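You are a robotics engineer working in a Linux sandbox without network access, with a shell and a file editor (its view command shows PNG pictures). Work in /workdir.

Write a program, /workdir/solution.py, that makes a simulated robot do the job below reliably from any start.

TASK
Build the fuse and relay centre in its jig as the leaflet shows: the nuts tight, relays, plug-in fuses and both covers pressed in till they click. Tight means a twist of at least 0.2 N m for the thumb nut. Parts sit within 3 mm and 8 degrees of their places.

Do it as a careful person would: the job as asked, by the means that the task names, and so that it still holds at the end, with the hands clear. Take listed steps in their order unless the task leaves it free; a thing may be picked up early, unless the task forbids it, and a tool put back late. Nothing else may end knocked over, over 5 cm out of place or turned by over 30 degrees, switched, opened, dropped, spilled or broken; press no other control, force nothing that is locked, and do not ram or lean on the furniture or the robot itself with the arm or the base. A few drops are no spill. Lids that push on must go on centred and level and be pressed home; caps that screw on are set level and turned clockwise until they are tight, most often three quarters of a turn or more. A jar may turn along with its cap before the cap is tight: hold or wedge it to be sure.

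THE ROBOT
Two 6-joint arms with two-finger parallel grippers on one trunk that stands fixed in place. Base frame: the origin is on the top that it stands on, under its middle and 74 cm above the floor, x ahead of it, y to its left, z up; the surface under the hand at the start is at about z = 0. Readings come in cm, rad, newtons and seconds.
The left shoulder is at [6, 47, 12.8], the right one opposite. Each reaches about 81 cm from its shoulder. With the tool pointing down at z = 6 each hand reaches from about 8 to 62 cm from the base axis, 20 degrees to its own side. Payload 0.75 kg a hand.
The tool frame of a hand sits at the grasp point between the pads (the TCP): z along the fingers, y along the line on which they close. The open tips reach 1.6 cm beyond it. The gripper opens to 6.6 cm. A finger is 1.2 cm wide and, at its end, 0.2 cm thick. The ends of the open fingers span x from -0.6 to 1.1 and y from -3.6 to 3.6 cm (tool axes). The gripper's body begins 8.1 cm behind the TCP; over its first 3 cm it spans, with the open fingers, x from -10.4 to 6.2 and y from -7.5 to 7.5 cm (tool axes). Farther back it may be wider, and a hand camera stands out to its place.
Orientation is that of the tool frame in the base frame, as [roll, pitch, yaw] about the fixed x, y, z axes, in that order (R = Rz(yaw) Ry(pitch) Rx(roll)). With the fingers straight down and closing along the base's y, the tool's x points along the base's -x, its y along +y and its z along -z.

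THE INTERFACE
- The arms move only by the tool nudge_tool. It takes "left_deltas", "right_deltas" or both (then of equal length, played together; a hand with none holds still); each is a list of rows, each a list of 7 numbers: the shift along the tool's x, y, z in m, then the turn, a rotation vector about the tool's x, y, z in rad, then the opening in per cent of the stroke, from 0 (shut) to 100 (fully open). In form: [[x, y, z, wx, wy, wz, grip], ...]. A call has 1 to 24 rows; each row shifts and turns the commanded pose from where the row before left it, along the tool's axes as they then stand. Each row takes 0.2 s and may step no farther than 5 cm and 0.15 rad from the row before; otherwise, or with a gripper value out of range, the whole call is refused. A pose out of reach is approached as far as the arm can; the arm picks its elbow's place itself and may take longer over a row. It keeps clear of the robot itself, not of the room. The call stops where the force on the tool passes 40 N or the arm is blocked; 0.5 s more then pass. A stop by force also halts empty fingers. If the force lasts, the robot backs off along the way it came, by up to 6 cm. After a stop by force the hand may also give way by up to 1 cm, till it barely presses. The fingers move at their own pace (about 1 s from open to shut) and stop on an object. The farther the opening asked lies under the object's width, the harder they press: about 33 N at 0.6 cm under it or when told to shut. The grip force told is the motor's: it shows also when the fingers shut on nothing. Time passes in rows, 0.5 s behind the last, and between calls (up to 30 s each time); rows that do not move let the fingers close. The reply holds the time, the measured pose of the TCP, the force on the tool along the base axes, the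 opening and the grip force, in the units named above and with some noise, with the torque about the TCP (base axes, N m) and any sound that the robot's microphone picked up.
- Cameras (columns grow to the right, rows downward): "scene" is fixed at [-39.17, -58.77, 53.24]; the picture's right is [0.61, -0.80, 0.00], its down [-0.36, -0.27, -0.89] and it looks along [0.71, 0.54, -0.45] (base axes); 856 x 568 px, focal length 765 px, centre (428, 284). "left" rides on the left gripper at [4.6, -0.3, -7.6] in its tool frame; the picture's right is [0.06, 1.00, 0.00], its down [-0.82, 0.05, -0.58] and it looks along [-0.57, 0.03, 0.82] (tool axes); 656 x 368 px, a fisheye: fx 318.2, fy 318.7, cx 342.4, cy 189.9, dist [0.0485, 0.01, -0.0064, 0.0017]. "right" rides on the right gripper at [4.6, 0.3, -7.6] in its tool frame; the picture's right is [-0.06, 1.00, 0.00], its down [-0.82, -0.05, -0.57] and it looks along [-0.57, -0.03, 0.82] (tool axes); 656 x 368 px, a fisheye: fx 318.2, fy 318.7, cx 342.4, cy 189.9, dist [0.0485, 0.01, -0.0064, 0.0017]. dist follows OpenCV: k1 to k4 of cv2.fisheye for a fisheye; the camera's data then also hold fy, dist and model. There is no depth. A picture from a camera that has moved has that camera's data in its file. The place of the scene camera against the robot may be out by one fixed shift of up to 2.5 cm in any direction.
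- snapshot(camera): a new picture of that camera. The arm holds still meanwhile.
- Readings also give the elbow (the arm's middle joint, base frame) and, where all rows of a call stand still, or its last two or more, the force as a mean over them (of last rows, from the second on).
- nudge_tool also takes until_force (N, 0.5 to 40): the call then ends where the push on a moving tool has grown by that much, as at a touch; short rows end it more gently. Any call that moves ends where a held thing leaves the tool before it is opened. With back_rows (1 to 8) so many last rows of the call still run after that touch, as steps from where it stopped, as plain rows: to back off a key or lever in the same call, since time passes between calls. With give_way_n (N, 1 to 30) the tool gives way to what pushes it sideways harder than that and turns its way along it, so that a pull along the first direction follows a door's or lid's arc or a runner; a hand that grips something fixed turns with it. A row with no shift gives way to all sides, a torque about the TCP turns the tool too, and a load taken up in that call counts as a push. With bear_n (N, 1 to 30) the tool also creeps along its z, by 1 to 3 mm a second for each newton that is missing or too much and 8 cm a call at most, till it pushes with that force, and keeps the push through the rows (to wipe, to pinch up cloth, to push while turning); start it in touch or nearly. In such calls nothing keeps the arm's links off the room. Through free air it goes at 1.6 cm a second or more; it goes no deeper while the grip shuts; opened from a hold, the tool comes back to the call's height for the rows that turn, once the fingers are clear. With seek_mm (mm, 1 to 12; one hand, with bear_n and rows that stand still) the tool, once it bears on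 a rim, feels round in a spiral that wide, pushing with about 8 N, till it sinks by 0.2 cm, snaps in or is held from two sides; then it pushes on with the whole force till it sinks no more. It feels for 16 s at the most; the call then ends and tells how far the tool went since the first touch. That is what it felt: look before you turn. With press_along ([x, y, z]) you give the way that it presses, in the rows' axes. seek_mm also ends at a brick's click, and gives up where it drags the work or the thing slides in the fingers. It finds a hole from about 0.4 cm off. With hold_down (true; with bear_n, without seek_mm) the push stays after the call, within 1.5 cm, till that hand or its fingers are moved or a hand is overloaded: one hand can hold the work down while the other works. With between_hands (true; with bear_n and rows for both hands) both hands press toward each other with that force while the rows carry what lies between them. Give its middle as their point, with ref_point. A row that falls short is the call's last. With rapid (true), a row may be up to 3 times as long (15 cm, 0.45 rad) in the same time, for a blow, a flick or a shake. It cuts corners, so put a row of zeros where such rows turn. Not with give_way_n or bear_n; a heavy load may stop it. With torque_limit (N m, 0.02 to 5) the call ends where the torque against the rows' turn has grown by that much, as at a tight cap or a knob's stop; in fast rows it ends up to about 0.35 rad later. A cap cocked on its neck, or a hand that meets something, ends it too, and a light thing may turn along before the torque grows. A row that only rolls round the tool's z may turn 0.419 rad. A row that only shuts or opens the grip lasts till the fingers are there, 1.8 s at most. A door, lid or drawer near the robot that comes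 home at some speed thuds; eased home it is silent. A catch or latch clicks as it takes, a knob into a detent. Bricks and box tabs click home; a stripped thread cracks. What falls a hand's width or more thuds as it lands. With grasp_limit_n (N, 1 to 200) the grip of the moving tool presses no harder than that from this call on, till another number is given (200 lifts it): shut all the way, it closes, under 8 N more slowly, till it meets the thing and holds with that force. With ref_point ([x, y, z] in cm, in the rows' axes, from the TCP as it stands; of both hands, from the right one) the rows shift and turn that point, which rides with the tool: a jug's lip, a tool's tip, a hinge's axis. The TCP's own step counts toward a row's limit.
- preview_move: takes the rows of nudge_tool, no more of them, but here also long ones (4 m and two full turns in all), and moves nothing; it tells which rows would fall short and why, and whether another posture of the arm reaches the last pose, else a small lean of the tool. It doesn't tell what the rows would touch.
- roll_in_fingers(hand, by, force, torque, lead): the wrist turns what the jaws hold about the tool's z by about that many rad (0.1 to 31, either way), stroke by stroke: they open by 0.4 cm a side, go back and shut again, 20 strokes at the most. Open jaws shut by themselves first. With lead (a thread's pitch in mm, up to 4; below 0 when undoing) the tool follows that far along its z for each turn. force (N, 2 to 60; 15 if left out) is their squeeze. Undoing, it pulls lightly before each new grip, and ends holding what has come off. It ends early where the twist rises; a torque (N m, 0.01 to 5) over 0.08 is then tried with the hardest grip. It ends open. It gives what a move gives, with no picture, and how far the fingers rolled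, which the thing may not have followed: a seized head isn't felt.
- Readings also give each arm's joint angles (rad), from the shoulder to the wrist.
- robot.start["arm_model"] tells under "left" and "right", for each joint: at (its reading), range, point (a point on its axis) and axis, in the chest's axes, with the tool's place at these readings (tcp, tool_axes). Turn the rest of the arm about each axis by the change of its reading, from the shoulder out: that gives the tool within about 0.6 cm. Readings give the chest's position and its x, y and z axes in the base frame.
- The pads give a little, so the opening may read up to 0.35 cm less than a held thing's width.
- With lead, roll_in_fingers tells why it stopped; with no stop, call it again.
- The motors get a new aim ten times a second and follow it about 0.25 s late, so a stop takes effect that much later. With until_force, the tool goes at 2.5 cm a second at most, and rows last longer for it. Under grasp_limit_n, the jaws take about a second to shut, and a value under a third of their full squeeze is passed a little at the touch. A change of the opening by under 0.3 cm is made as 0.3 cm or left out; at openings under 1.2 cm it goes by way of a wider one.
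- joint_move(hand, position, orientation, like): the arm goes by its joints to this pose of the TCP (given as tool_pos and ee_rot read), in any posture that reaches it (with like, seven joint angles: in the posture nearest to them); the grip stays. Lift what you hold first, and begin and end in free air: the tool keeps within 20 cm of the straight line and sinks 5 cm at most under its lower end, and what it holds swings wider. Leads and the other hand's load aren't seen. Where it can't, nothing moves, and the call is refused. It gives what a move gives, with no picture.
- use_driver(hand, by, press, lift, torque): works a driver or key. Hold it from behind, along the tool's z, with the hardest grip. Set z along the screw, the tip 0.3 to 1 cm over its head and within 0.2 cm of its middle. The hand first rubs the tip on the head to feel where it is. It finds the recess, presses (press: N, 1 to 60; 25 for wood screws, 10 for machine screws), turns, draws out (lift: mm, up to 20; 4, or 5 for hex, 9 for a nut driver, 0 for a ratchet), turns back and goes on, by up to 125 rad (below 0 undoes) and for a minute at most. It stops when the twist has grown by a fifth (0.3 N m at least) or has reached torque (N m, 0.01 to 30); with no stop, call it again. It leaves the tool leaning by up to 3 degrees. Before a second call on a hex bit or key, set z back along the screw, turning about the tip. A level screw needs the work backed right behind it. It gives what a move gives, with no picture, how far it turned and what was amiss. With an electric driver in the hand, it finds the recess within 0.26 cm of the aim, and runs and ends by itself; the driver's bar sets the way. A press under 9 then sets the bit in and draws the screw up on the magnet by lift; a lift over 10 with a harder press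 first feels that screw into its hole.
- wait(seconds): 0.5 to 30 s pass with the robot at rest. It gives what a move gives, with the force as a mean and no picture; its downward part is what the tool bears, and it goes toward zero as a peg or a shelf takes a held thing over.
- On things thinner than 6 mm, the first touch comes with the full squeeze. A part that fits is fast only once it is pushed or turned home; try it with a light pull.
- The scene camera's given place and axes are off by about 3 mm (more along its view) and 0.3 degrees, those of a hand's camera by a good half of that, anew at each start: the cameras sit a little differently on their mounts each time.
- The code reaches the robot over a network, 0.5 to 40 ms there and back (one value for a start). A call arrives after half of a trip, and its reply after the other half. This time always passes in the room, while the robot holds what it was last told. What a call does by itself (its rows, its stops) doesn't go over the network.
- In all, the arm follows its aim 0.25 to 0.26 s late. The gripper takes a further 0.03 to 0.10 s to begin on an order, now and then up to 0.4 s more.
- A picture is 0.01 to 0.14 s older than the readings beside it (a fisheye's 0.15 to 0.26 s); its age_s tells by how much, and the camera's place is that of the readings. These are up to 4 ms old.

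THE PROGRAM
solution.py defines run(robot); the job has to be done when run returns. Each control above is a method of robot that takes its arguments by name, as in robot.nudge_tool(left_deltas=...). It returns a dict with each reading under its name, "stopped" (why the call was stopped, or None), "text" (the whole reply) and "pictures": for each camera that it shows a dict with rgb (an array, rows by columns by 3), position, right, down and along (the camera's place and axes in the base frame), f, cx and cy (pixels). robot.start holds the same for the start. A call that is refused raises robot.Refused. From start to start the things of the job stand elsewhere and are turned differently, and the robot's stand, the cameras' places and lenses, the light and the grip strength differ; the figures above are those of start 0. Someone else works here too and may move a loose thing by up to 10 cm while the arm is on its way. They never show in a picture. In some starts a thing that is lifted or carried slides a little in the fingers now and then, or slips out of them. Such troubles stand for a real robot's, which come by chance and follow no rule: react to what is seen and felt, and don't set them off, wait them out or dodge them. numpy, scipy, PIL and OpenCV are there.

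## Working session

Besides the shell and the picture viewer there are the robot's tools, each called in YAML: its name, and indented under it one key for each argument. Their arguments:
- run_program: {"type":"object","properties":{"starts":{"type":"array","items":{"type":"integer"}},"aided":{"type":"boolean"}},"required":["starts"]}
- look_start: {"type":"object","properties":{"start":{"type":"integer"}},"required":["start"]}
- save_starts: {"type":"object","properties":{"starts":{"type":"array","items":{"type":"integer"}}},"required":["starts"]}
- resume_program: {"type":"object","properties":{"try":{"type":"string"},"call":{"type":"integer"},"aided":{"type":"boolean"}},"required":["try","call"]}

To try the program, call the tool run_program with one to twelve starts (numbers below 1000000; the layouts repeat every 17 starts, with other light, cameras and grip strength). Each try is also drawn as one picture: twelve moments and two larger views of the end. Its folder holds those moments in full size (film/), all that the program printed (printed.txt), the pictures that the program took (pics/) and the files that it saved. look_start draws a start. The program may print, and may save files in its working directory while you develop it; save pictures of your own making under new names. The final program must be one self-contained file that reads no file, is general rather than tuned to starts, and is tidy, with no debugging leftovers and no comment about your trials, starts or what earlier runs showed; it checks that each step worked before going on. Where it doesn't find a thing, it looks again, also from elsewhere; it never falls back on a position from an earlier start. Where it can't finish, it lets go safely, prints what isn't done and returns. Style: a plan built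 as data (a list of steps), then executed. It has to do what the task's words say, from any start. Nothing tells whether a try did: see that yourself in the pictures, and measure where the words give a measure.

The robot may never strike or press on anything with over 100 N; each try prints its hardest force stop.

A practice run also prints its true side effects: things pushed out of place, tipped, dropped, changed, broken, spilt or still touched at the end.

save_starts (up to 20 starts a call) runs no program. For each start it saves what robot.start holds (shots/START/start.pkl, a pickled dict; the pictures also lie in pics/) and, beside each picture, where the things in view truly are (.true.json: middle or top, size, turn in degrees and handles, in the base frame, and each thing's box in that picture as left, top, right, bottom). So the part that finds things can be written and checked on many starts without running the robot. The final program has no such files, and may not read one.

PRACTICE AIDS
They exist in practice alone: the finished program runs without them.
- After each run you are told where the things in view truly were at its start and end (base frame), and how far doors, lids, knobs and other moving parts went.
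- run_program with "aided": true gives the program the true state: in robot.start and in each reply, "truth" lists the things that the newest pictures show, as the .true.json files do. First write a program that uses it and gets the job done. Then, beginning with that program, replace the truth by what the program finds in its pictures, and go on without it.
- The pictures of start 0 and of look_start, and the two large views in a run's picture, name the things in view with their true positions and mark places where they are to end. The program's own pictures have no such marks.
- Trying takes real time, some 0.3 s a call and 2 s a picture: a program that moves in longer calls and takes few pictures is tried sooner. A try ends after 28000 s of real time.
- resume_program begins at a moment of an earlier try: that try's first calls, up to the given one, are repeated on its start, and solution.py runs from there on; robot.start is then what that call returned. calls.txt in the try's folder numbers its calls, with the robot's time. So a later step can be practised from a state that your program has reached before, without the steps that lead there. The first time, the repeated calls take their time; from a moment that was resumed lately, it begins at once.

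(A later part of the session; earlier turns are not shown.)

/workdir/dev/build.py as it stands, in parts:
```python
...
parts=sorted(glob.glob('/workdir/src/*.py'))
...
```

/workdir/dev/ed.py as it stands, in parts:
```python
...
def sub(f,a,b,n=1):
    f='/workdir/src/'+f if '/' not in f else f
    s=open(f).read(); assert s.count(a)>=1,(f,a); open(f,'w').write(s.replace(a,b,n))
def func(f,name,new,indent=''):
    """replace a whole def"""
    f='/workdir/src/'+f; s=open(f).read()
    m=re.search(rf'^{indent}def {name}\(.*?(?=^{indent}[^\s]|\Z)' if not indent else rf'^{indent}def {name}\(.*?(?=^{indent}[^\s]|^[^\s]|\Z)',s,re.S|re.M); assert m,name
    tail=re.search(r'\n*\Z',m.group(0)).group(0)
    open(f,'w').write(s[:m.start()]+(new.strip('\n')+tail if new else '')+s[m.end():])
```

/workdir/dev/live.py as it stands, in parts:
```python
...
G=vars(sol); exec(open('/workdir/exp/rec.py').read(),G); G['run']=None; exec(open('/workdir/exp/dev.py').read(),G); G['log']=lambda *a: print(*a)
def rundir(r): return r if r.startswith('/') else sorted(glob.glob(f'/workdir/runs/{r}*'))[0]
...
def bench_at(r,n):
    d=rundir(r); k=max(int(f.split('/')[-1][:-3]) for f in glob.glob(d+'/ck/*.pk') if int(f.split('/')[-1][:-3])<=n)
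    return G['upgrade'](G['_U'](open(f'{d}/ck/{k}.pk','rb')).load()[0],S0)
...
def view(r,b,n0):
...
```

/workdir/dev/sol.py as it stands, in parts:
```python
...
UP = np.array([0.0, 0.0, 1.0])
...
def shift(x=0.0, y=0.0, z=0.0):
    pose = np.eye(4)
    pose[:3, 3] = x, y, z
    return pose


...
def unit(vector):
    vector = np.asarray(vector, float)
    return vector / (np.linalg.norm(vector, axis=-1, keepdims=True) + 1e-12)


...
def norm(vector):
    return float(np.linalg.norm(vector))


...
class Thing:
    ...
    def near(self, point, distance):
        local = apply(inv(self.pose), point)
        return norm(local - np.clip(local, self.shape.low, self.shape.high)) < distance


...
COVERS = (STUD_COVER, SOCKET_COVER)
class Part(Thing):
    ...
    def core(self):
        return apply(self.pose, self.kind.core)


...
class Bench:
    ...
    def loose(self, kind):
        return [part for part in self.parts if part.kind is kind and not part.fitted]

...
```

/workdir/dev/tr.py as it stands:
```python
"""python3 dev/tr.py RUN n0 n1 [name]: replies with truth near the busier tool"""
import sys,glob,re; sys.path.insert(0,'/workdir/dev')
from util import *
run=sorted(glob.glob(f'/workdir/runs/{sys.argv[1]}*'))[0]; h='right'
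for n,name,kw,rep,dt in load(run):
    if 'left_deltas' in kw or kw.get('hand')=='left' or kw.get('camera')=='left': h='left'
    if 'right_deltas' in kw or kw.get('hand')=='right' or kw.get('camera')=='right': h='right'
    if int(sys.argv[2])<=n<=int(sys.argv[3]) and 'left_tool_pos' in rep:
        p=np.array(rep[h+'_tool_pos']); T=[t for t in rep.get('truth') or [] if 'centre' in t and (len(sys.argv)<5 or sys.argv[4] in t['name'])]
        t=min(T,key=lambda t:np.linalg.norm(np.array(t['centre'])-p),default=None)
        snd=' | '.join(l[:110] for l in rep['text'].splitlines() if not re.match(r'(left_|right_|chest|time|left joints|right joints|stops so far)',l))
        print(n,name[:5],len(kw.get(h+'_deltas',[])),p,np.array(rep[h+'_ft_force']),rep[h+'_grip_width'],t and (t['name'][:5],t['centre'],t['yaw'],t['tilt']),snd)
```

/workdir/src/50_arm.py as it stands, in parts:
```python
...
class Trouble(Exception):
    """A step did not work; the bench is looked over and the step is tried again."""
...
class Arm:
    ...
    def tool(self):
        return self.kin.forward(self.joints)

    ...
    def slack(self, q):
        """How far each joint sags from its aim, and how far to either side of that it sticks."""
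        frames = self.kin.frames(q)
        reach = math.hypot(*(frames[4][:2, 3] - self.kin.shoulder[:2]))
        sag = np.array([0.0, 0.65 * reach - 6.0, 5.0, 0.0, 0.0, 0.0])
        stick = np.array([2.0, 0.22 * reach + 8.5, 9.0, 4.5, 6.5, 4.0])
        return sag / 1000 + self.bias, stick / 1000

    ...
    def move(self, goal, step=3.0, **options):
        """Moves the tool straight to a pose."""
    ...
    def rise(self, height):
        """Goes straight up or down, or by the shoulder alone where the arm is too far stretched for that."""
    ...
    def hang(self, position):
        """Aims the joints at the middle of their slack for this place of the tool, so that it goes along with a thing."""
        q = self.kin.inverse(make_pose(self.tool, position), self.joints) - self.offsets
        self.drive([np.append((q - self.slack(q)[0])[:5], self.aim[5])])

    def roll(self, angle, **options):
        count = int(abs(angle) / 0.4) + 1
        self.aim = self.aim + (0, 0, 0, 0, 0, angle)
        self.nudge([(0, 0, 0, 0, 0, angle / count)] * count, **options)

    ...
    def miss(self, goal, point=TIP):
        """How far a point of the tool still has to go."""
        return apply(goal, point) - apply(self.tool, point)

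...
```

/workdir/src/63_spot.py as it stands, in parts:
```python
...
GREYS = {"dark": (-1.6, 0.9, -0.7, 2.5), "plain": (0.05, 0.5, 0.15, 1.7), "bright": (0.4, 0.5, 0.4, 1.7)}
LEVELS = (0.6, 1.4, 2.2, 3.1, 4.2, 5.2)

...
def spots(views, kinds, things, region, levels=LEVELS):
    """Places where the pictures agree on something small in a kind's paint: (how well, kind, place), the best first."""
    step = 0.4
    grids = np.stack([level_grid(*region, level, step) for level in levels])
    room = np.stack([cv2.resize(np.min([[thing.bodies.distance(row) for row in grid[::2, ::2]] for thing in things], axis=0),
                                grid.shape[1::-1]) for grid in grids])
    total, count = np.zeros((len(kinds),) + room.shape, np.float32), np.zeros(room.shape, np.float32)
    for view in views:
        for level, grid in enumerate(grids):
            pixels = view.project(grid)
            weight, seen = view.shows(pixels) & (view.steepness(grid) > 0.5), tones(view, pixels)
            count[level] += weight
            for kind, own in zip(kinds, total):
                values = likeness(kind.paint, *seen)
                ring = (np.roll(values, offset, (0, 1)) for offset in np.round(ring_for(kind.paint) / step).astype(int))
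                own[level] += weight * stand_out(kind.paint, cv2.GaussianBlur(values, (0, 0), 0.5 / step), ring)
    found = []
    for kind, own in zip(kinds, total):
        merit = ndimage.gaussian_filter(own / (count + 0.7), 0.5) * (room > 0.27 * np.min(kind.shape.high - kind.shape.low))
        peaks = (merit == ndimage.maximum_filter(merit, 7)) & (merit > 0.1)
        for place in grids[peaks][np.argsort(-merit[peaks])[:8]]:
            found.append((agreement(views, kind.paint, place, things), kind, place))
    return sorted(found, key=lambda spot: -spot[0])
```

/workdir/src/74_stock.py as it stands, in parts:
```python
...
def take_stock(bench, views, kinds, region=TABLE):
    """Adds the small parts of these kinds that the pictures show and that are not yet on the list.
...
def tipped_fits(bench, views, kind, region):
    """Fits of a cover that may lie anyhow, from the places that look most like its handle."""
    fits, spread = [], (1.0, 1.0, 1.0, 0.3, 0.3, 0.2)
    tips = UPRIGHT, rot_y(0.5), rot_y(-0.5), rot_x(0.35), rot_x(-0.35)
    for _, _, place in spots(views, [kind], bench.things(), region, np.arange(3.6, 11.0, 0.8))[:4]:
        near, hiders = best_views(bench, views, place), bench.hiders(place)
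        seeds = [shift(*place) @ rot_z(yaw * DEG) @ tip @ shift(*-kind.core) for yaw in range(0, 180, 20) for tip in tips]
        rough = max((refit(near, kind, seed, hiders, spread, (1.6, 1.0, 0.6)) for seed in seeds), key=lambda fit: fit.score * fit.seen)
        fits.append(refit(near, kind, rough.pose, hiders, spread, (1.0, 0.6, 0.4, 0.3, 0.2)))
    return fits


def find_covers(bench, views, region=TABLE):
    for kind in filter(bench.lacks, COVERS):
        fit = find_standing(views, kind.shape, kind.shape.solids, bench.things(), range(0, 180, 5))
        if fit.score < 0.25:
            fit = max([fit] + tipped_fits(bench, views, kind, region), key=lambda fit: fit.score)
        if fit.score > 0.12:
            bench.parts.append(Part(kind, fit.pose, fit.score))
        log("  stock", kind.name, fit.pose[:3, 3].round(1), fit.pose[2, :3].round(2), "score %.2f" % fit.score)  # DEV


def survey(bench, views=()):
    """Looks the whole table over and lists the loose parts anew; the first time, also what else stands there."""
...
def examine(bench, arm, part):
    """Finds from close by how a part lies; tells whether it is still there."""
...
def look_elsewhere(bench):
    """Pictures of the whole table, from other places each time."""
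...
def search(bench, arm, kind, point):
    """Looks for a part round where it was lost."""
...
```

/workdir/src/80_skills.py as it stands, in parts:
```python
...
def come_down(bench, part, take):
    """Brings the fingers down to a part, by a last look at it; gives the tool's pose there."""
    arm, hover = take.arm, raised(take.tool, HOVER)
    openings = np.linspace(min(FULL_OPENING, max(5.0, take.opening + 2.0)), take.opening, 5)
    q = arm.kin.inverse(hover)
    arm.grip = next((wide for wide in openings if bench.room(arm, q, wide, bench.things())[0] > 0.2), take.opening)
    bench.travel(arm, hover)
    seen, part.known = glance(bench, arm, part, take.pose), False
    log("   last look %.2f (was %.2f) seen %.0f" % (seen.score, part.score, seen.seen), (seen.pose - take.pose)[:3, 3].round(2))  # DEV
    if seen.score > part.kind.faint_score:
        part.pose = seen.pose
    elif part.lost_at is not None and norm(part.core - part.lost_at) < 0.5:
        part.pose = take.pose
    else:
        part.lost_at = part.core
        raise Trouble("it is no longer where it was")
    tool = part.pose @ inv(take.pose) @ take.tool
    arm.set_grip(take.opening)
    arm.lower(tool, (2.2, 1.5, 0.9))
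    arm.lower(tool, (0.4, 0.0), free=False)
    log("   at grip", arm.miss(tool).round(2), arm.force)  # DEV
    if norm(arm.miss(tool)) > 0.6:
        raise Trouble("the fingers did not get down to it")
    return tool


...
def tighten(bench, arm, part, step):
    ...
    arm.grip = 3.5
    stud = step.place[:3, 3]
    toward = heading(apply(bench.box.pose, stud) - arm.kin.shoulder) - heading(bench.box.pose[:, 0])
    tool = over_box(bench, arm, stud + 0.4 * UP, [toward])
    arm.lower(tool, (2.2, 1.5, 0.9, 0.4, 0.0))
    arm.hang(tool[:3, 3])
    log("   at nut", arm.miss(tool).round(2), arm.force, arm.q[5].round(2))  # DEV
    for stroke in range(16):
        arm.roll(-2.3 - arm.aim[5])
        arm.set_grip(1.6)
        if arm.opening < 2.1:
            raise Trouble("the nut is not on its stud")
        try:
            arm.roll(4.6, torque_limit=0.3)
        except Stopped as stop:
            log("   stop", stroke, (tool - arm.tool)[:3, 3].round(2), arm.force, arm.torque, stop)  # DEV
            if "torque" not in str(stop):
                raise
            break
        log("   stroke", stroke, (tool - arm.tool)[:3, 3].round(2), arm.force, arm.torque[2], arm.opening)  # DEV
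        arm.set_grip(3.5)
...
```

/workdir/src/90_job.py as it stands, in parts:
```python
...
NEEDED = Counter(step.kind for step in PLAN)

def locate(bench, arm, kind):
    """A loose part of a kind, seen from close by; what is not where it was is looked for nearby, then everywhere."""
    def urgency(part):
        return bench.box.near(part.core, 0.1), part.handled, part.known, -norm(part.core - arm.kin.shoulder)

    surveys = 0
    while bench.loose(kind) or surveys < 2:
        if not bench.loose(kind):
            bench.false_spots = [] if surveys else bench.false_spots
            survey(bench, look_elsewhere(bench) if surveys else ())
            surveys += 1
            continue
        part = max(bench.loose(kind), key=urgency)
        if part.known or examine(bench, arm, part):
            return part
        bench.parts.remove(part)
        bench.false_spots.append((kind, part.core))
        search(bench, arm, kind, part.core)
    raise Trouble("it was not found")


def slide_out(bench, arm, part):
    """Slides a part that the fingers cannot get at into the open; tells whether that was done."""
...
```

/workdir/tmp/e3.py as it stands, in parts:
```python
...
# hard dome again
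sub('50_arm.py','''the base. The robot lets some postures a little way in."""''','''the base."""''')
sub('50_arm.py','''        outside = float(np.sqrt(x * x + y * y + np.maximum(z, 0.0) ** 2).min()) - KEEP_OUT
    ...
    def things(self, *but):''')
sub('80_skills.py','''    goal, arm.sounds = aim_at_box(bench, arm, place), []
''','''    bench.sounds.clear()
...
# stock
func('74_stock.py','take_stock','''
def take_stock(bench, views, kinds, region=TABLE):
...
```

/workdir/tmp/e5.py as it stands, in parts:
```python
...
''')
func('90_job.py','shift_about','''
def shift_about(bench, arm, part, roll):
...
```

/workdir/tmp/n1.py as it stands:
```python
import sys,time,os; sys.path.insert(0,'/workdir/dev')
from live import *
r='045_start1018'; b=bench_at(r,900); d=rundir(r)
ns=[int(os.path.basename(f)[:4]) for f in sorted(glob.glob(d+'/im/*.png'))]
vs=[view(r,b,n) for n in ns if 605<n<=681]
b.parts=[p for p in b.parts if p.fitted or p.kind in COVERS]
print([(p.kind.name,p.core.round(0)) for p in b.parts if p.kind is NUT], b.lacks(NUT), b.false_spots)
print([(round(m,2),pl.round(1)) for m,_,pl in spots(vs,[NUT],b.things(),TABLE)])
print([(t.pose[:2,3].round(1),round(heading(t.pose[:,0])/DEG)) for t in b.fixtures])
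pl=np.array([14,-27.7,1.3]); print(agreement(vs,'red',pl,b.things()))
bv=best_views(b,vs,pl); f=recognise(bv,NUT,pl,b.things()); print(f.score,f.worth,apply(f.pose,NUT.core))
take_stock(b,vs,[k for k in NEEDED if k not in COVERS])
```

```bash
cd /workdir; f(){ awk -v a=$2 -v b=$3 '$1>=a && $1<=b' runs/$1/log.txt | grep -vE "box 0|   way|stock [^s]" | cut -c1-125; }; f 045_start1021 1640 1700; echo; f 045_start1021 1770 1836; echo; f 045_start1020 1540 1630
```

```text
1643    at grip [-0.08  0.08 -0.13] [1.2 0.1 3.9]
1644    shut 1.52 1.6
1647    in hand 0.46 seen 93 [-0.033 -0.019  0.005  0.    -0.001 -0.   ]
1652 INJECT stud cover [33.5  5.4 14.5] [2.6 4.6 0. ]
1652   TROUBLE stud cover injected
1663   stock stud cover [38.3  8.7  5.2] [-0.59 -0.01  0.81] score 0.45
1669   examine stud cover 2 [40.05  9.16  7.61] up [-0.61 -0.01  0.79] score 0.53 doubt 0.00 odd 0.00
1669   move True left cost 1.07 tilts 40 15 width 1.6 [30.9  1.2  9.4]
1672    last look 0.57 (was 0.53) seen 146 [0.21 0.03 0.03]
1676   TROUBLE stud cover something is in the way
1684   examine stud cover 2 [40.    9.09  7.61] up [0.61 0.01 0.79] score 0.55 doubt 0.00 odd 0.00
1684   move True left cost 1.25 tilts 40 15 width 1.6 [30.9  1.8  9.3]
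1688    last look 0.66 (was 0.55) seen 135 [0.16 0.11 0.05]
1692   TROUBLE stud cover something is in the way
1700   examine stud cover 2 [39.99  9.16  7.71] up [-0.6  0.   0.8] score 0.54 doubt 0.00 odd 0.00
1700   move True left cost 1.72 tilts 18 0 width 1.6 [30.9  0.9  9.6]

1770    shut 1.52 1.6
1773    in hand 0.47 seen 99 [-0.035 -0.007  0.008  0.005 -0.008 -0.003]
1778 INJECT socket cover [ 33.7 -19.   13. ] [ 3.  -6.3  0. ]
1778   TROUBLE socket cover injected
1789   stock socket cover [ 35.9 -19.6   4.2] [0.49 0.   0.87] score 0.49
1795   examine socket cover 2 [ 37.18 -19.94   6.42] up [ 0.49 -0.    0.87] score 0.54 doubt 0.00 odd 0.00
1795   move True right cost 0.75 tilts 30 0 width 1.6 [ 30.8 -12.6   8.3]
1798    last look 0.57 (was 0.54) seen 151 [ 0.05 -0.05  0.13]
1802   TROUBLE socket cover something is in the way
1810   examine socket cover 2 [ 37.18 -19.94   6.5 ] up [-0.49 -0.01  0.87] score 0.53 doubt 0.00 odd 0.00
1810   move True right cost 0.82 tilts 30 0 width 1.6 [ 30.8 -12.6   8.3]
1814    last look 0.64 (was 0.53) seen 151 [ 0.08 -0.01  0.02]
1818   TROUBLE socket cover something is in the way
1826   examine socket cover 2 [ 37.09 -19.98   6.57] up [0.5  0.   0.87] score 0.55 doubt 0.00 odd 0.00
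1826   move True right cost 1.76 tilts 30 0 width 1.6 [ 30.8 -12.6   8.3]
1829    last look 0.55 (was 0.55) seen 151 [ 0.2  -0.   -0.02]
1833   TROUBLE socket cover something is in the way
1835 SURVEY

1543    in hand 0.86 seen 34 [-0.023  0.005 -0.033 -0.001 -0.038  0.005]
1543    over its place [-0.02 -0.01 -0.38] [ 0.5  0.2 -0.1]
1547    entered [-0.08 -0.11 -0.14] [-0.6 -2.5  8.7]
1549    felt [0.02 0.06 0.12] [1.7 1.6 1.1] None []
1549    seated [0.02 0.06 0.12] [1.7 1.6 1.1]
1554    measure 60 A fuse, near row [-0.01 -0.04  0.6 ] angle 1.2 score 0.78 seen 32
1564    touch [-0.07 -0.14 -0.08] [ 1.   4.  15.1]
1565    press 7 [-0.07 -0.11 -0.04] [ 2.2  2.9 19. ] []
1566    press 14 [-0.07 -0.1  -0.03] [-0.1 -0.7 21.1] []
1567    press 21 [-0.06 -0.09 -0.01] [ 2.   2.  27.8] []
1568    press 28 [-0.06 -0.06 -0.  ] [-0.7 -2.5 28.9] []
1569    press 35 [-0.03  0.04  0.44] [ 1.9  3.2 26.8] ['heard: snap']
1570    pressed [-0.04  0.02  0.46] [-1.1 -2.3  5.9] ['heard: snap'] None
1572 CKPT stud cover t=2056 cpu=106 real=2952
1579   examine stud cover 2 [57.26 42.07  5.62] up [ 0.   -0.01  1.  ] score 0.49 doubt 0.00 odd 0.03
1579   move True left cost 0.06 tilts 0 0 width 1.6 [31.1 11.4  9.4]
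1582    last look 0.49 (was 0.49) seen 132 [ 0.01  0.06 -0.04]
1588    at grip [-0.    0.04 -0.05] [ 2.8 -0.1  3.1]
1589    shut 1.54 1.6
1592    in hand 0.46 seen 93 [-0.052  0.026 -0.001 -0.003 -0.003  0.003]
1593   TROUBLE stud cover stopped in row 4 (left hand): the held thing left the tool; the commanded pose is now the measured 
1605   stock stud cover [58.6 41.9  2.3] [ 0. -0.  1.] score 0.39
1611   examine stud cover 2 [58.53 41.94  5.51] up [0.   0.01 1.  ] score 0.50 doubt 0.00 odd 0.00
1611   move True left cost 0.06 tilts 0 0 width 1.6 [31.1 11.4  9.4]
1614    last look 0.50 (was 0.50) seen 134 [0.08 0.07 0.06]
1620    at grip [0.05 0.07 0.01] [ 1.8 -0.4  2.2]
1621    shut 1.54 1.6
1624   TROUBLE stud cover it slipped out of the fingers
```

```bash
cd /workdir; f(){ awk -v a=$2 -v b=$3 '$1>=a && $1<=b' runs/$1/log.txt | grep -vE "box 0|   way|stock |last look" | cut -c1-125; }; f 045_start1025 1470 1880 | head -60; python3 dev/tr.py 045_start1025 1493 1500 plug | cut -c1-150
```

```text
1475 INJECT 30 A fuse, far row [ 31.5 -13.9  10.4] [-1.9 -3.2  0. ]
1475   TROUBLE 30 A fuse, far row injected
1493   examine 30 A fuse 2 [ 32.   -13.49   1.2 ] up [-1.   -0.02 -0.03] score 0.66 doubt 0.55 odd 0.03
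1493   push 30 A fuse [-3.1 -2.6  0. ]
1499   TROUBLE 30 A fuse, far row something is in the way
1507   examine 30 A fuse 2 [ 32.01 -13.59   1.26] up [-1.   -0.02  0.01] score 0.71 doubt 0.54 odd 0.00
1507   push 30 A fuse [-3.1 -2.6  0. ]
1513   TROUBLE 30 A fuse, far row something is in the way
1521   examine 30 A fuse 2 [ 31.83 -13.52   1.29] up [-1.    0.01  0.03] score 0.66 doubt 0.53 odd 0.00
1521   push 30 A fuse [ 3.1 -2.6  0. ]
1530    at grip [-0.03  0.   -0.86] [ -8.5 -14.6  28.6]
1530   TROUBLE 30 A fuse, far row the fingers did not get down to it
1532 SURVEY
1616   examine 30 A fuse 2 [ 32.03 -13.51   1.19] up [-1.   -0.02  0.  ] score 0.71 doubt 0.48 odd 0.00
1616   push 30 A fuse [ 3.1 -2.6  0. ]
1625    at grip [-0.11  0.03 -0.6 ] [ -4.4 -10.5  19.6]
1625   TROUBLE 30 A fuse, far row the fingers did not get down to it
1633   examine 30 A fuse 2 [ 31.95 -13.48   1.29] up [-1.   -0.02  0.01] score 0.74 doubt 0.47 odd 0.00
1633   push 30 A fuse [ 3.1 -2.6  0. ]
1642    at grip [ 0.1   0.07 -0.47] [-4.8 -7.  12.1]
1644    pushed 0.0 0.0 [ 2.99 -2.36 -0.4 ] [-25.6   8.7  25.4]
1653   examine 30 A fuse 2 [ 34.79 -14.36   1.03] up [-0.96 -0.22 -0.17] score 0.17 doubt 0.64 odd 0.25
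1656   examine 30 A fuse 3 [ 35.97 -17.33   5.66] up [-0.96  0.12 -0.26] score 0.08 doubt 0.96 odd 2.51
1659   examine 30 A fuse 4 [ 34.98 -16.85   4.48] up [-0.94  0.31 -0.15] score 0.06 doubt 0.87 odd 2.03
1674   examine 30 A fuse 2 [ 32.01 -13.52   1.22] up [-1.   -0.02 -0.01] score 0.71 doubt 0.48 odd 0.00
1674   push 30 A fuse [ 3.1 -2.6  0. ]
1683    at grip [-0.02  0.11 -0.7 ] [ -8.8 -12.1  16.2]
1683   TROUBLE 30 A fuse, far row the fingers did not get down to it
1691   examine 30 A fuse 2 [ 31.98 -13.59   1.29] up [-1.   -0.01 -0.01] score 0.73 doubt 0.47 odd 0.00
1691   push 30 A fuse [ 3.1 -2.6  0. ]
1700   TROUBLE 30 A fuse, far row stopped in row 1 (right hand): the force on the tool passed its limit at 43 N (the readings
1709   examine 30 A fuse 2 [ 31.86 -13.52   1.34] up [-1.   -0.01  0.03] score 0.71 doubt 0.48 odd 0.00
1709   push 30 A fuse [-3.1 -2.6  0. ]
1716   TROUBLE 30 A fuse, far row something is in the way
1724   examine 30 A fuse 2 [ 31.89 -13.51   1.37] up [-1.   -0.01  0.01] score 0.76 doubt 0.47 odd 0.00
1724   push 30 A fuse [-3.1 -2.6  0. ]
1731   TROUBLE 30 A fuse, far row something is in the way
1733 SURVEY
1817   examine 30 A fuse 2 [ 32.01 -13.53   1.26] up [-1.   -0.02 -0.01] score 0.73 doubt 0.46 odd 0.00
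1817   push 30 A fuse [-3.1 -2.6  0. ]
1824   TROUBLE 30 A fuse, far row something is in the way
1832   examine 30 A fuse 2 [ 31.85 -13.58   1.32] up [-1.    0.01  0.02] score 0.67 doubt 0.51 odd 0.00
1832   push 30 A fuse [ 3.1 -2.6  0. ]
1842    at grip [ 0.05  0.02 -0.36] [-4.6 -7.2 16.5]
1844    pushed 0.0 0.0 [ 2.01 -1.15 -0.38] [-26.5  -3.2  13.6]
1853   examine 30 A fuse 2 [ 34.97 -16.09   0.94] up [-0.93  0.36  0.07] score 0.06 doubt 0.93 odd 0.00
1871   examine 30 A fuse 2 [ 32.48 -13.77   1.29] up [-1.   -0.   -0.03] score 0.65 doubt 0.60 odd 0.00
1871   push 30 A fuse [-6.6 -2.4  0. ]
1494 nudge 19 [ 34.14 -12.37   4.16] [-5.2 -3.9  0.4] 0.0 ('plug-', [31.9, -13.6, 1.3], -76.0, 90) 
1495 wait 0 [ 34.14 -12.35   4.11] [-5. -3.  0.] 0.0 ('plug-', [31.9, -13.6, 1.3], -76.0, 90) 
1497 nudge 1 [ 34.15 -12.34   4.11] [-4.2 -2.8 -0.2] 0.0 ('plug-', [31.9, -13.6, 1.3], -76.0, 90) 
1498 nudge 1 [ 34.11 -12.39   3.33] [3.5 0.1 4.6] 0.0 ('plug-', [31.9, -13.6, 1.3], -76.0, 90) 
1499 nudge 1 [ 34.12 -12.36   3.3 ] [ 0.5 -5.5 11.8] 0.0 ('plug-', [31.9, -13.6, 1.3], -76.0, 90) 
1500 wait 0 [ 34.12 -12.35   3.3 ] [-0.4 -5.5 11.9] 0.0 ('plug-', [31.9, -13.6, 1.3], -76.0, 90) 
```

```bash
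cd /workdir; f(){ awk -v a=$2 -v b=$3 '$1>=a && $1<=b' runs/$1/log.txt | grep -E "at nut|stop |twists|TROUBLE|measure|stroke" | cut -c1-140; }; f 045_start1018 405 450 | tail -9; echo; f 045_start1024 505 545 | tail -9; echo; f 045_start1024 610 690; echo; f 045_start1021 440 500; python3 dev/tr.py 045_start1024 646 654 nut | cut -c1-170
```

```text
 405    stroke 6 [-0.05  0.05 -0.23] [ 0.4 -2.6  1. ] 0.04 2.43
 409    stroke 7 [-0.07  0.06 -0.24] [ 0.3 -0.9 -0.2] 0.01 2.43
 413    stop 8 [ 0.54  0.04 -0.23] [-3.4  2.   4.9] [-0.11  0.04 -0.3 ] stopped in row 6 (left hand): the torque grew by the amount asked; t
 417    twists [0.   0.2  0.3  0.31 0.18]
 420   TROUBLE thumb nut 1, near row the nut is not tight
 425    measure thumb nut 1, near row [-0.05 -0.1  -0.09] angle 0.5 score 0.88 seen 61
 434    at nut [ 0.04 -0.01  0.02] [-0.3  0.3 -0.4] -0.03
 437    stop 0 [-0.08 -0.17 -0.05] [-0.8  1.1  0.5] [-0.17 -0.1  -0.33] stopped in row 3 (left hand): the torque grew by the amount asked; t
 439    twists [0.   0.38 0.34]

 505    stroke 6 [ 0.06  0.1  -0.2 ] [ 2.  -3.  -0.5] 0.04 2.46
 509    stroke 7 [ 0.06  0.1  -0.21] [ 1.3 -2.3 -0.8] 0.04 2.44
 513    stop 8 [ 0.5   0.01 -0.22] [-5.5  4.9  3.6] [ 0.02  0.03 -0.14] stopped in row 6 (left hand): the torque grew by the amount asked; t
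 516    twists [0.   0.11 0.26 0.31]
 519   TROUBLE thumb nut 1, near row the nut is not tight
 524    measure thumb nut 1, near row [-0.04 -0.06 -0.1 ] angle 1.0 score 0.88 seen 61
 533    at nut [-0.05 -0.1   0.02] [ 0.5 -1.3 -0.8] -0.07
 536    stop 0 [-0.14 -0.18 -0.02] [0.  1.9 2.8] [-0.16 -0.14 -0.37] stopped in row 3 (left hand): the torque grew by the amount asked; the 
 539    twists [0.   0.26 0.34 0.39]

 610    measure thumb nut 2, far row [ 0.07 -0.07  0.73] angle 0.8 score 0.89 seen 61
 619    at nut [ 0.15 -0.13  0.07] [-3.   3.7 -1.4] -0.07
 622    stroke 0 [ 0.16  0.11 -0.15] [ 0.4 -1.3  0. ] 0.03 2.46
 626    stroke 1 [ 0.08  0.11 -0.27] [ 2.4 -5.7  4.1] 0.03 2.46
 630    stroke 2 [ 0.09  0.1  -0.23] [ 2.5 -6.2  0.7] 0.04 2.48
 634    stroke 3 [ 0.02  0.11 -0.38] [ 0.8 -1.7  0.4] 0.02 2.46
 638    stroke 4 [ 0.17  0.1  -0.24] [ 1.3 -4.7  0.9] 0.01 2.46
 642    stroke 5 [ 0.09  0.12 -0.26] [-0.8 -0.4  0. ] 0.01 2.46
 646    stroke 6 [ 0.02  0.12 -0.28] [ 1.9 -5.5  4.9] 0.05 2.46
 650    stroke 7 [ 0.1   0.12 -0.18] [ 0.8 -4.1  2.2] 0.03 2.46
 653   TROUBLE thumb nut 2, far row the nut is not on its stud
 658    measure thumb nut 2, far row [ 0.04 -0.09 -0.06] angle 1.5 score 0.86 seen 61
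 667    at nut [-0.1   0.07 -0.05] [ 4.4 -8.5  1.5] -0.08
 670    stop 0 [0.04 0.11 0.21] [ 2.2 -3.1  2.6] [-0.11  0.15 -0.26] stopped in row 7 (left hand): the torque grew by the amount asked; the 
 675    twists [0.   0.25 0.29 0.31 0.36 0.37]

 441    stroke 2 [ 0.08  0.1  -0.25] [-1.9  0.8  0.3] 0.06 2.45
 445    stroke 3 [ 0.07  0.08 -0.25] [ 0.1 -2.7 -0.7] 0.04 2.48
 449    stroke 4 [ 0.07  0.09 -0.29] [-1.8 -0.2 -0.5] 0.06 2.5
 453    stroke 5 [ 0.01  0.07 -0.3 ] [ 2.6 -3.8  1.6] 0.02 2.45
 457    stroke 6 [ 0.07  0.09 -0.27] [-3.7  3.2  0. ] 0.04 2.45
 461    stroke 7 [ 0.03  0.08 -0.25] [ 3.1 -5.7  0. ] 0.0 2.45
 465    stop 8 [ 0.53 -1.04 -0.23] [ 2.1 -2.3  1.9] [0.14 0.08 0.03] stopped in row 7 (left hand): the held thing left the tool; the command
 465   TROUBLE thumb nut 1, far row stopped in row 7 (left hand): the held thing left the tool; the commanded pose is now the measured one
 471    measure thumb nut 1, far row [ 0.03 -0.08 -0.05] angle 0.9 score 0.87 seen 61
 480    at nut [ 0.08 -0.06 -0.02] [-2.3  4.3 -1.6] 0.02
 483    stop 0 [-0.09 -0.2  -0.06] [-0.4  2.2  4.8] [-0.16 -0.09 -0.19] stopped in row 3 (left hand): the torque grew by the amount asked; t
 489    twists [0.   0.23 0.25 0.31 0.31 0.35 0.38]
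646 nudge 12 [32.8  -1.48  8.33] [ 1.9 -5.5  4.9] 2.46 ('thumb', [33.1, -0.9, 5.6], 60.0, 0) 
647 nudge 1 [32.82 -1.44  8.3 ] [ 3.3 -4.4  1.4] 3.54 ('thumb', [33.1, -0.9, 5.6], 60.0, 0) 
648 nudge 12 [32.83 -1.38  8.31] [-1.2  1.1 -0.5] 3.54 ('thumb', [33.1, -0.9, 5.6], 60.0, 0) 
649 nudge 1 [32.85 -1.36  8.32] [-4.   7.4  0.3] 2.46 ('thumb', [33.1, -0.9, 5.6], 60.0, 0) 
650 nudge 12 [32.72 -1.48  8.22] [ 0.8 -4.1  2.2] 2.46 ('thumb', [33.2, -0.9, 5.5], 157.0, 0) 
651 nudge 1 [32.75 -1.41  8.24] [-2.2  4.9 -1.6] 3.47 ('thumb', [33.2, -0.9, 5.5], 157.0, 0) 
652 nudge 12 [32.82 -1.46  8.46] [-0.1 -0.8  0.3] 3.47 ('thumb', [33.2, -0.9, 5.5], 157.0, 0) 
653 nudge 1 [32.86 -1.47  8.51] [-1.   2.5 -0.5] 1.56 ('thumb', [33.1, -1.0, 5.5], 156.0, 0) 
654 wait 0 [32.87 -1.47  8.52] [-1.   1.5 -1.1] 1.56 ('thumb', [33.1, -1.0, 5.5], 156.0, 0) 
```

```bash
cd /workdir; f(){ awk -v a=$2 -v b=$3 '$1>=a && $1<=b' runs/$1/log.txt | grep -vE "box 0|   way|stock " | cut -c1-125; }; f 045_start1027 975 1003; echo; f 045_start1027 1180 1250; echo; f 045_start1019 872 897;  cat runs/04[35]_*/log.txt | grep " stop " | sed -E 's/.*stop [0-9]+ \[([^]]*)\].*/\1/' | awk '{printf "%.1f\n",$3}' | sort -n | uniq -c | tr '\n' ' '
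```

```text
 978   examine micro relay 2 [  3.96 -27.51   0.81] up [-1.    0.01 -0.  ] score 0.53 doubt 0.50 odd 0.00
 978   move False right cost 1.65 tilts 0 0 width 2.2 [14.2  5.7  1.7]
 982    last look 0.63 (was 0.53) seen 81 [ 0.01 -0.04  0.02]
 988    at grip [ 0.01 -0.   -0.  ] [-1.   0.8  3.6]
 989    shut 2.08 2.2
 992    in hand 0.50 seen 65 [ 0.037 -0.006 -0.043  0.     0.    -0.015]
 992   TROUBLE micro relay, far row no free way
 997    in hand 0.38 seen 65 [ 0.011 -0.017 -0.018  0.    -0.022 -0.009]
1001    put down [-0.    0.11 -0.01] [1.6 0.2 4.8]

1181    felt [ 0.1  -0.29  0.07] [-0.1  0.3 -1.4] None []
1181    seated [ 0.1  -0.29  0.07] [-0.1  0.3 -1.4]
1186    measure micro relay, near row [-0.1  -0.01  0.51] angle 1.3 score 0.88 seen 46
1196    touch [-0.15 -0.07 -0.06] [ 2.7  0.8 10.6]
1197    press 7 [-0.17 -0.07 -0.04] [ 0.9 -0.6 16. ] []
1198    press 14 [-0.17 -0.02  0.02] [ 3.6  1.6 20.7] []
1199    press 21 [-0.17 -0.01  0.03] [ 1.7 -1.1 22.6] []
1200    press 28 [-0.18 -0.    0.04] [ 3.7  0.7 28.6] []
1201    press 35 [-0.17 -0.01  0.05] [ 3.5  1.5 33.9] []
1202    pressed [-0.2  -0.01  0.07] [-1.6 -1.1 -0.7] [] stopped in row 2 (right hand): the force on the tool passed its limit
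1204   TROUBLE micro relay, near row it did not click
1209    measure micro relay, near row [-0.03 -0.04  0.43] angle 0.6 score 0.87 seen 47
1218    touch [ 0.04 -0.12  0.09] [-0.9  1.9 13.2]
1219    press 7 [ 0.05 -0.12  0.09] [-0.1  4.2 17.5] []
1220    press 14 [ 0.06 -0.11  0.09] [-0.2  2.1 20.8] []
1221    press 21 [ 0.06 -0.11  0.1 ] [-0.6  1.5 23.8] []
1222    press 28 [ 0.05 -0.12  0.09] [ 1.   3.3 31.4] []
1223    pressed [ 0.05 -0.11  0.11] [-2.  -1.6 -0.9] [] stopped in row 2 (right hand): the force on the tool passed its limit
1225   TROUBLE micro relay, near row it did not click
1230    measure micro relay, near row [-0.02 -0.05  0.42] angle 0.7 score 0.92 seen 47
1239    touch [-0.06 -0.1   0.13] [ 2.9  2.8 14. ]
1240    press 7 [-0.06 -0.09  0.14] [ 2.3  2.3 17.8] []
1241    press 14 [-0.06 -0.07  0.14] [-0.2 -1.2 19.1] []
1242    press 21 [-0.06 -0.07  0.15] [ 2.6  2.4 24.8] []
1243    press 28 [-0.04 -0.03  0.24] [ 2.6  2.5 24.6] []
1244    press 35 [-0.05  0.    0.32] [-0.4  0.  24.9] []
1245    press 42 [-0.03  0.02  0.51] [ 2.1  1.3 30.4] ['heard: snap']
1246    pressed [-0.03  0.02  0.5 ] [0.  0.8 3.4] ['heard: snap'] None
1248 CKPT 20 A fuse, far row t=1589 cpu=101 real=2133

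 874    in hand 0.89 seen 49 [-0.062  0.012  0.136 -0.001 -0.015  0.003]
 878    in hand 0.69 seen 54 [ 0.071 -0.01   0.123 -0.001 -0.036  0.001]
 885    in hand 0.69 seen 54 [ 0.164 -0.016 -0.251 -0.001 -0.076 -0.001]
 885    over its place [-0.1   0.31 -0.76] [ 2.3 -0.  -0. ]
 888   TROUBLE power relay, near row something is in the way
 894    in hand 0.77 seen 50 [ 0.088  0.006  0.168 -0.    -0.004  0.   ]
      1 -0.7       1 -0.4      18 -0.2      43 -0.1      15 -0.0       9 0.0       7 0.1       2 0.2 
```

```bash
cd /workdir; export OMP_NUM_THREADS=1 OPENBLAS_NUM_THREADS=1; python3 - <<'E'
import sys; sys.path.insert(0,'dev')
from ed import *
sub('63_spot.py','LEVELS = (0.6, 1.4, 2.2, 3.1, 4.2, 5.2)','''# The heights at which spots are looked for; above the first few, a part needs something to lie on.
LEVELS, UNPROPPED = (0.6, 1.4, 2.2, 3.1, 4.2, 5.2, 6.1, 7.0), 5.5''')
sub('63_spot.py','''        merit = ndimage.gaussian_filter(own / (count + 0.7), 0.5) * (room > 0.27 * np.min(kind.shape.high - kind.shape.low))
''','''        merit = ndimage.gaussian_filter(own / (count + 0.7), 0.5) * ((room < kind.shape.radius) | (grids[..., 2] < UNPROPPED))
        merit *= room > 0.27 * np.min(kind.shape.high - kind.shape.low)
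''')
func('50_arm.py','lower','''
    def lower(self, goal, heights, free=True, way_up=UP):
        """Comes down toward a pose step by step, so that each joint keeps to one side of its slack."""
        for height in heights:
            self.move(shift(*height * way_up) @ goal, 1.5, free=free)
            if free and self.miss(goal) @ way_up < -height - (0.5 if self.force[2] > 6 else 0.9):
                self.bias = np.zeros(6)
                raise Trouble("something is in the way")
''','    ')
sub('80_skills.py','''    arm.lower(tool, (2.2, 1.5, 0.9))
    arm.lower(tool, (0.4, 0.0), free=False)
''','''    along_pads = unit(UP - tool[2, 1] * tool[:3, 1])
    arm.lower(tool, (2.2, 1.5, 0.9), way_up=along_pads)
    arm.lower(tool, (0.4, 0.0), free=False, way_up=along_pads)
''')
sub('80_skills.py','''        arm.roll(-2.3 - arm.aim[5])
''','''        arm.roll(-2.3 - arm.aim[5])
        if arm.miss(tool)[2] < -0.15:
            arm.rise(arm.miss(tool)[2])
            arm.hang(tool[:3, 3])
''')
sub('74_stock.py','''            fit = max([fit] + tipped_fits(bench, views, kind, region), key=lambda fit: fit.score)
''','''            fit = max([fit] + tipped_fits(bench, views, kind, region), key=lambda fit: fit.score)
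''')
sub('74_stock.py','''    return fits


def find_covers''','''    return [fit for fit in fits if fit.score > 0.3]


def find_covers''')
func('90_job.py','locate','''
def locate(bench, arm, kind):
    """A loose part of a kind, seen from close by; what is not where it was is looked for nearby, then everywhere."""
    def urgency(part):
        return bench.box.near(part.core, 0.1), part.handled, part.known, -norm(part.core - arm.kin.shoulder)

    for surveys in range(3):
        if surveys == 1:
            bench.false_spots = []
        if surveys:
            survey(bench, look_elsewhere(bench) if surveys > 1 else ())
        for _ in range(12):
            part = max(bench.loose(kind), key=urgency, default=None)
            if part is None:
                break
            if part.known or examine(bench, arm, part):
                return part
            bench.parts.remove(part)
            bench.false_spots.append((kind, part.core))
            search(bench, arm, kind, part.core)
    raise Trouble("it was not found")
''')
E
python3 dev/build.py exp/rec.py exp/dev.py; cat > tmp/s1.py <<'E'
import sys,time,os; sys.path.insert(0,'/workdir/dev')
from live import *
G['log']=lambda *a: None
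for r in sys.argv[1:]:
    d=rundir(r); ck=sorted(int(f.split('/')[-1][:-3]) for f in glob.glob(d+'/ck/*.pk'))[0]; b=bench_at(r,ck)
    ns=[int(os.path.basename(f)[:4]) for f in sorted(glob.glob(d+'/im/*.png'))]
    vs=[view(r,b,n) for n in ns if 0<n<=ck]
    old=[p for p in b.parts if p.kind not in COVERS]; b.parts=[p for p in b.parts if p.kind in COVERS]
    t=time.time(); take_stock(b,vs,[k for k in NEEDED if k not in COVERS]); new=b.parts[2:]
    def odd(A,B): return [(p.kind.name,p.core.round(1).tolist()) for p in A if not any(q.kind is p.kind and norm(q.core-p.core)<1.0 for q in B)]
    print(r,len(old),len(new),'gone',odd(old,new),'new',odd(new,old),'%.0fs'%(time.time()-t),flush=True)
E
(python3 tmp/s1.py 043_start{18,21,22,23,24,25} 045_start10{18,19,20,21,22} > tmp/s1a.txt 2>&1 &) ; python3 tmp/s1.py 043_start{26,27,30,32,33,34} 045_start10{23,24,25,26,27} > tmp/s1b.txt 2>&1; sleep 20; cat tmp/s1a.txt tmp/s1b.txt | cut -c1-220; python3 tmp/n1.py 2>&1 | grep -E "nut|^\[\(0" | cut -c1-200
```

```text
2502 lines
043_start18 17 17 gone [] new [] 20s
043_start21 17 17 gone [] new [] 20s
043_start22 17 17 gone [] new [] 17s
043_start23 17 17 gone [] new [] 17s
043_start24 17 17 gone [] new [] 20s
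043_start25 17 17 gone [('thumb nut', [17.0, 38.6, 1.6])] new [('thumb nut', [62.0, 32.7, 7.3])] 17s
045_start1018 17 17 gone [] new [] 19s
045_start1019 17 17 gone [] new [] 18s
045_start1020 17 17 gone [] new [] 23s
045_start1021 17 17 gone [] new [] 22s
045_start1022 17 17 gone [] new [] 20s
043_start26 17 17 gone [] new [] 18s
043_start27 17 17 gone [] new [] 19s
043_start30 17 17 gone [] new [] 17s
043_start32 17 17 gone [] new [] 18s
043_start33 17 17 gone [] new [] 18s
043_start34 17 17 gone [] new [] 23s
045_start1023 17 17 gone [] new [] 19s
045_start1024 17 17 gone [] new [] 17s
045_start1025 17 17 gone [] new [] 19s
045_start1026 17 17 gone [] new [] 17s
045_start1027 17 17 gone [] new [] 18s
[('thumb nut', array([28.,  9.,  6.])), ('thumb nut', array([34.,  9.,  6.])), ('thumb nut', array([34.,  4.,  6.]))] 1 []
[(0.77, array([28.2,  4.4,  7. ])), (0.7, array([52.2, 38.8,  7. ])), (0.48, array([33.4,  2.4,  7. ])), (0.43, array([33. ,  7.6,  7. ])), (0.26, array([27. ,  8. ,  5.2])), (0.12, array([33. , 10.8,
  stock thumb nut [28.2  4.8  6.7] merit 0.77 score 0.86
```

```bash
cd /workdir && wc -l src/*.py && cat src/63_spot.py
```

```text
   166 src/10_geom.py
    99 src/20_view.py
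   301 src/30_shapes.py
   103 src/40_things.py
   119 src/45_kinds.py
   223 src/50_arm.py
    93 src/60_calib.py
    54 src/62_find.py
    82 src/63_spot.py
    94 src/65_recognise.py
   119 src/70_bench.py
    51 src/72_startup.py
   179 src/74_stock.py
   214 src/75_plan.py
   297 src/80_skills.py
   191 src/90_job.py
  2385 total
# Each paint's colour, as the logarithms of red over green and of green over blue.
HUES = {"red": (1.55, 0.1), "yellow": (0.2, 1.75), "orange": (0.76, 1.2), "copper": (0.67, 0.63),
        "green": (-1.12, 0.8), "blue": (-0.8, -0.73), "purple": (0.6, -0.95)}
# Each grey paint: the logarithm of its brightness against the table's, how far that may be off,
# how much lighter it is than a ring round it, and that ring's radius.
GREYS = {"dark": (-1.6, 0.9, -0.7, 2.5), "plain": (0.05, 0.5, 0.15, 1.7), "bright": (0.4, 0.5, 0.4, 1.7)}
# The heights at which spots are looked for; above the first few, a part needs something to lie on.
LEVELS, UNPROPPED = (0.6, 1.4, 2.2, 3.1, 4.2, 5.2, 6.1, 7.0), 5.5


@functools.lru_cache(40)
def table_brightness(view):
    pixels = view.project(level_grid(*TABLE, 0.0, 2.0).reshape(-1, 3))
    return float(np.percentile(np.append(sample(view.grey, pixels[view.shows(pixels)]), 120.0), 60))


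def tones(view, pixels):
    """At each pixel, the logarithms of red over green, of green over blue and of its brightness over the table's."""
    red, green, blue = np.moveaxis(np.log(sample(view.image, pixels) + 8), -1, 0)
    return red - green, green - blue, (red + green + blue) / 3 - math.log(table_brightness(view) + 8)


def likeness(paint, first, second, level):
    """How much such tones look like a colour (0 to 1); for the grey paints, how bright they are."""
    if paint in GREYS:
        return level + np.maximum(np.abs(first), np.abs(second)) * (1.0 if paint == "dark" else -1.5)
    a, b = (part / math.hypot(*HUES[paint]) ** 2 for part in HUES[paint])
    along, across = a * first + b * second, b * first - a * second
    return np.clip(4 * along - 1.6, 0, 1) * np.clip(1.8 - 9 * np.abs(across), 0, 1) * np.clip(5 - 3 * along, 0, 1)


def stand_out(paint, middle, ring):
    """How well a spot stands out in a paint, from the likeness in its middle and on a ring round it."""
    if paint in HUES:
        return middle
    level, leeway, contrast, _ = GREYS[paint]
    lighter = np.clip((middle - np.array(list(ring))) / contrast, -1, 1).mean(0)
    return np.clip(lighter, 0, 1) ** 2 * np.clip(2 - 2 * np.abs(middle - level) / leeway, 0, 1)


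def ring_for(paint):
    return circle(0, 0, GREYS[paint][3] if paint in GREYS else 1.7, 12)


def agreement(views, paint, place, things):
    """How well a spot stands out in those pictures in which nothing hides it."""
    points = place + np.c_[np.vstack([circle(0, 0, 0.55, 6), ring_for(paint)]), np.zeros(18)]
    hiders = [thing.bodies for thing in things if thing.shape.opaque and thing.near(place, 25)]
    merits = []
    for view in views:
        pixels = view.project(points)
        if view.steepness(place) > 0.5 and view.shows(pixels[:6]).all():
            if not any(bodies.hide(points[:6], view.pose[:3, 3]).any() for bodies in hiders):
                values = likeness(paint, *tones(view, pixels))
                merits.append(stand_out(paint, values[:6].mean(), values[6:]))
    return float(sum(merits) / (len(merits) + 0.5))


def spots(views, kinds, things, region, levels=LEVELS):
    """Places where the pictures agree on something small in a kind's paint: (how well, kind, place), the best first."""
    step = 0.4
    grids = np.stack([level_grid(*region, level, step) for level in levels])
    room = np.stack([cv2.resize(np.min([[thing.bodies.distance(row) for row in grid[::2, ::2]] for thing in things], axis=0),
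                                grid.shape[1::-1]) for grid in grids])
    total, count = np.zeros((len(kinds),) + room.shape, np.float32), np.zeros(room.shape, np.float32)
    for view in views:
        for level, grid in enumerate(grids):
            pixels = view.project(grid)
            weight, seen = view.shows(pixels) & (view.steepness(grid) > 0.5), tones(view, pixels)
            count[level] += weight
            for kind, own in zip(kinds, total):
                values = likeness(kind.paint, *seen)
                ring = (np.roll(values, offset, (0, 1)) for offset in np.round(ring_for(kind.paint) / step).astype(int))
                own[level] += weight * stand_out(kind.paint, cv2.GaussianBlur(values, (0, 0), 0.5 / step), ring)
    found = []
    for kind, own in zip(kinds, total):
        merit = ndimage.gaussian_filter(own / (count + 0.7), 0.5) * ((room < kind.shape.radius) | (grids[..., 2] < UNPROPPED))
        merit *= room > 0.27 * np.min(kind.shape.high - kind.shape.low)
        peaks = (merit == ndimage.maximum_filter(merit, 7)) & (merit > 0.1)
        for place in grids[peaks][np.argsort(-merit[peaks])[:8]]:
            found.append((agreement(views, kind.paint, place, things), kind, place))
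    return sorted(found, key=lambda spot: -spot[0])
```

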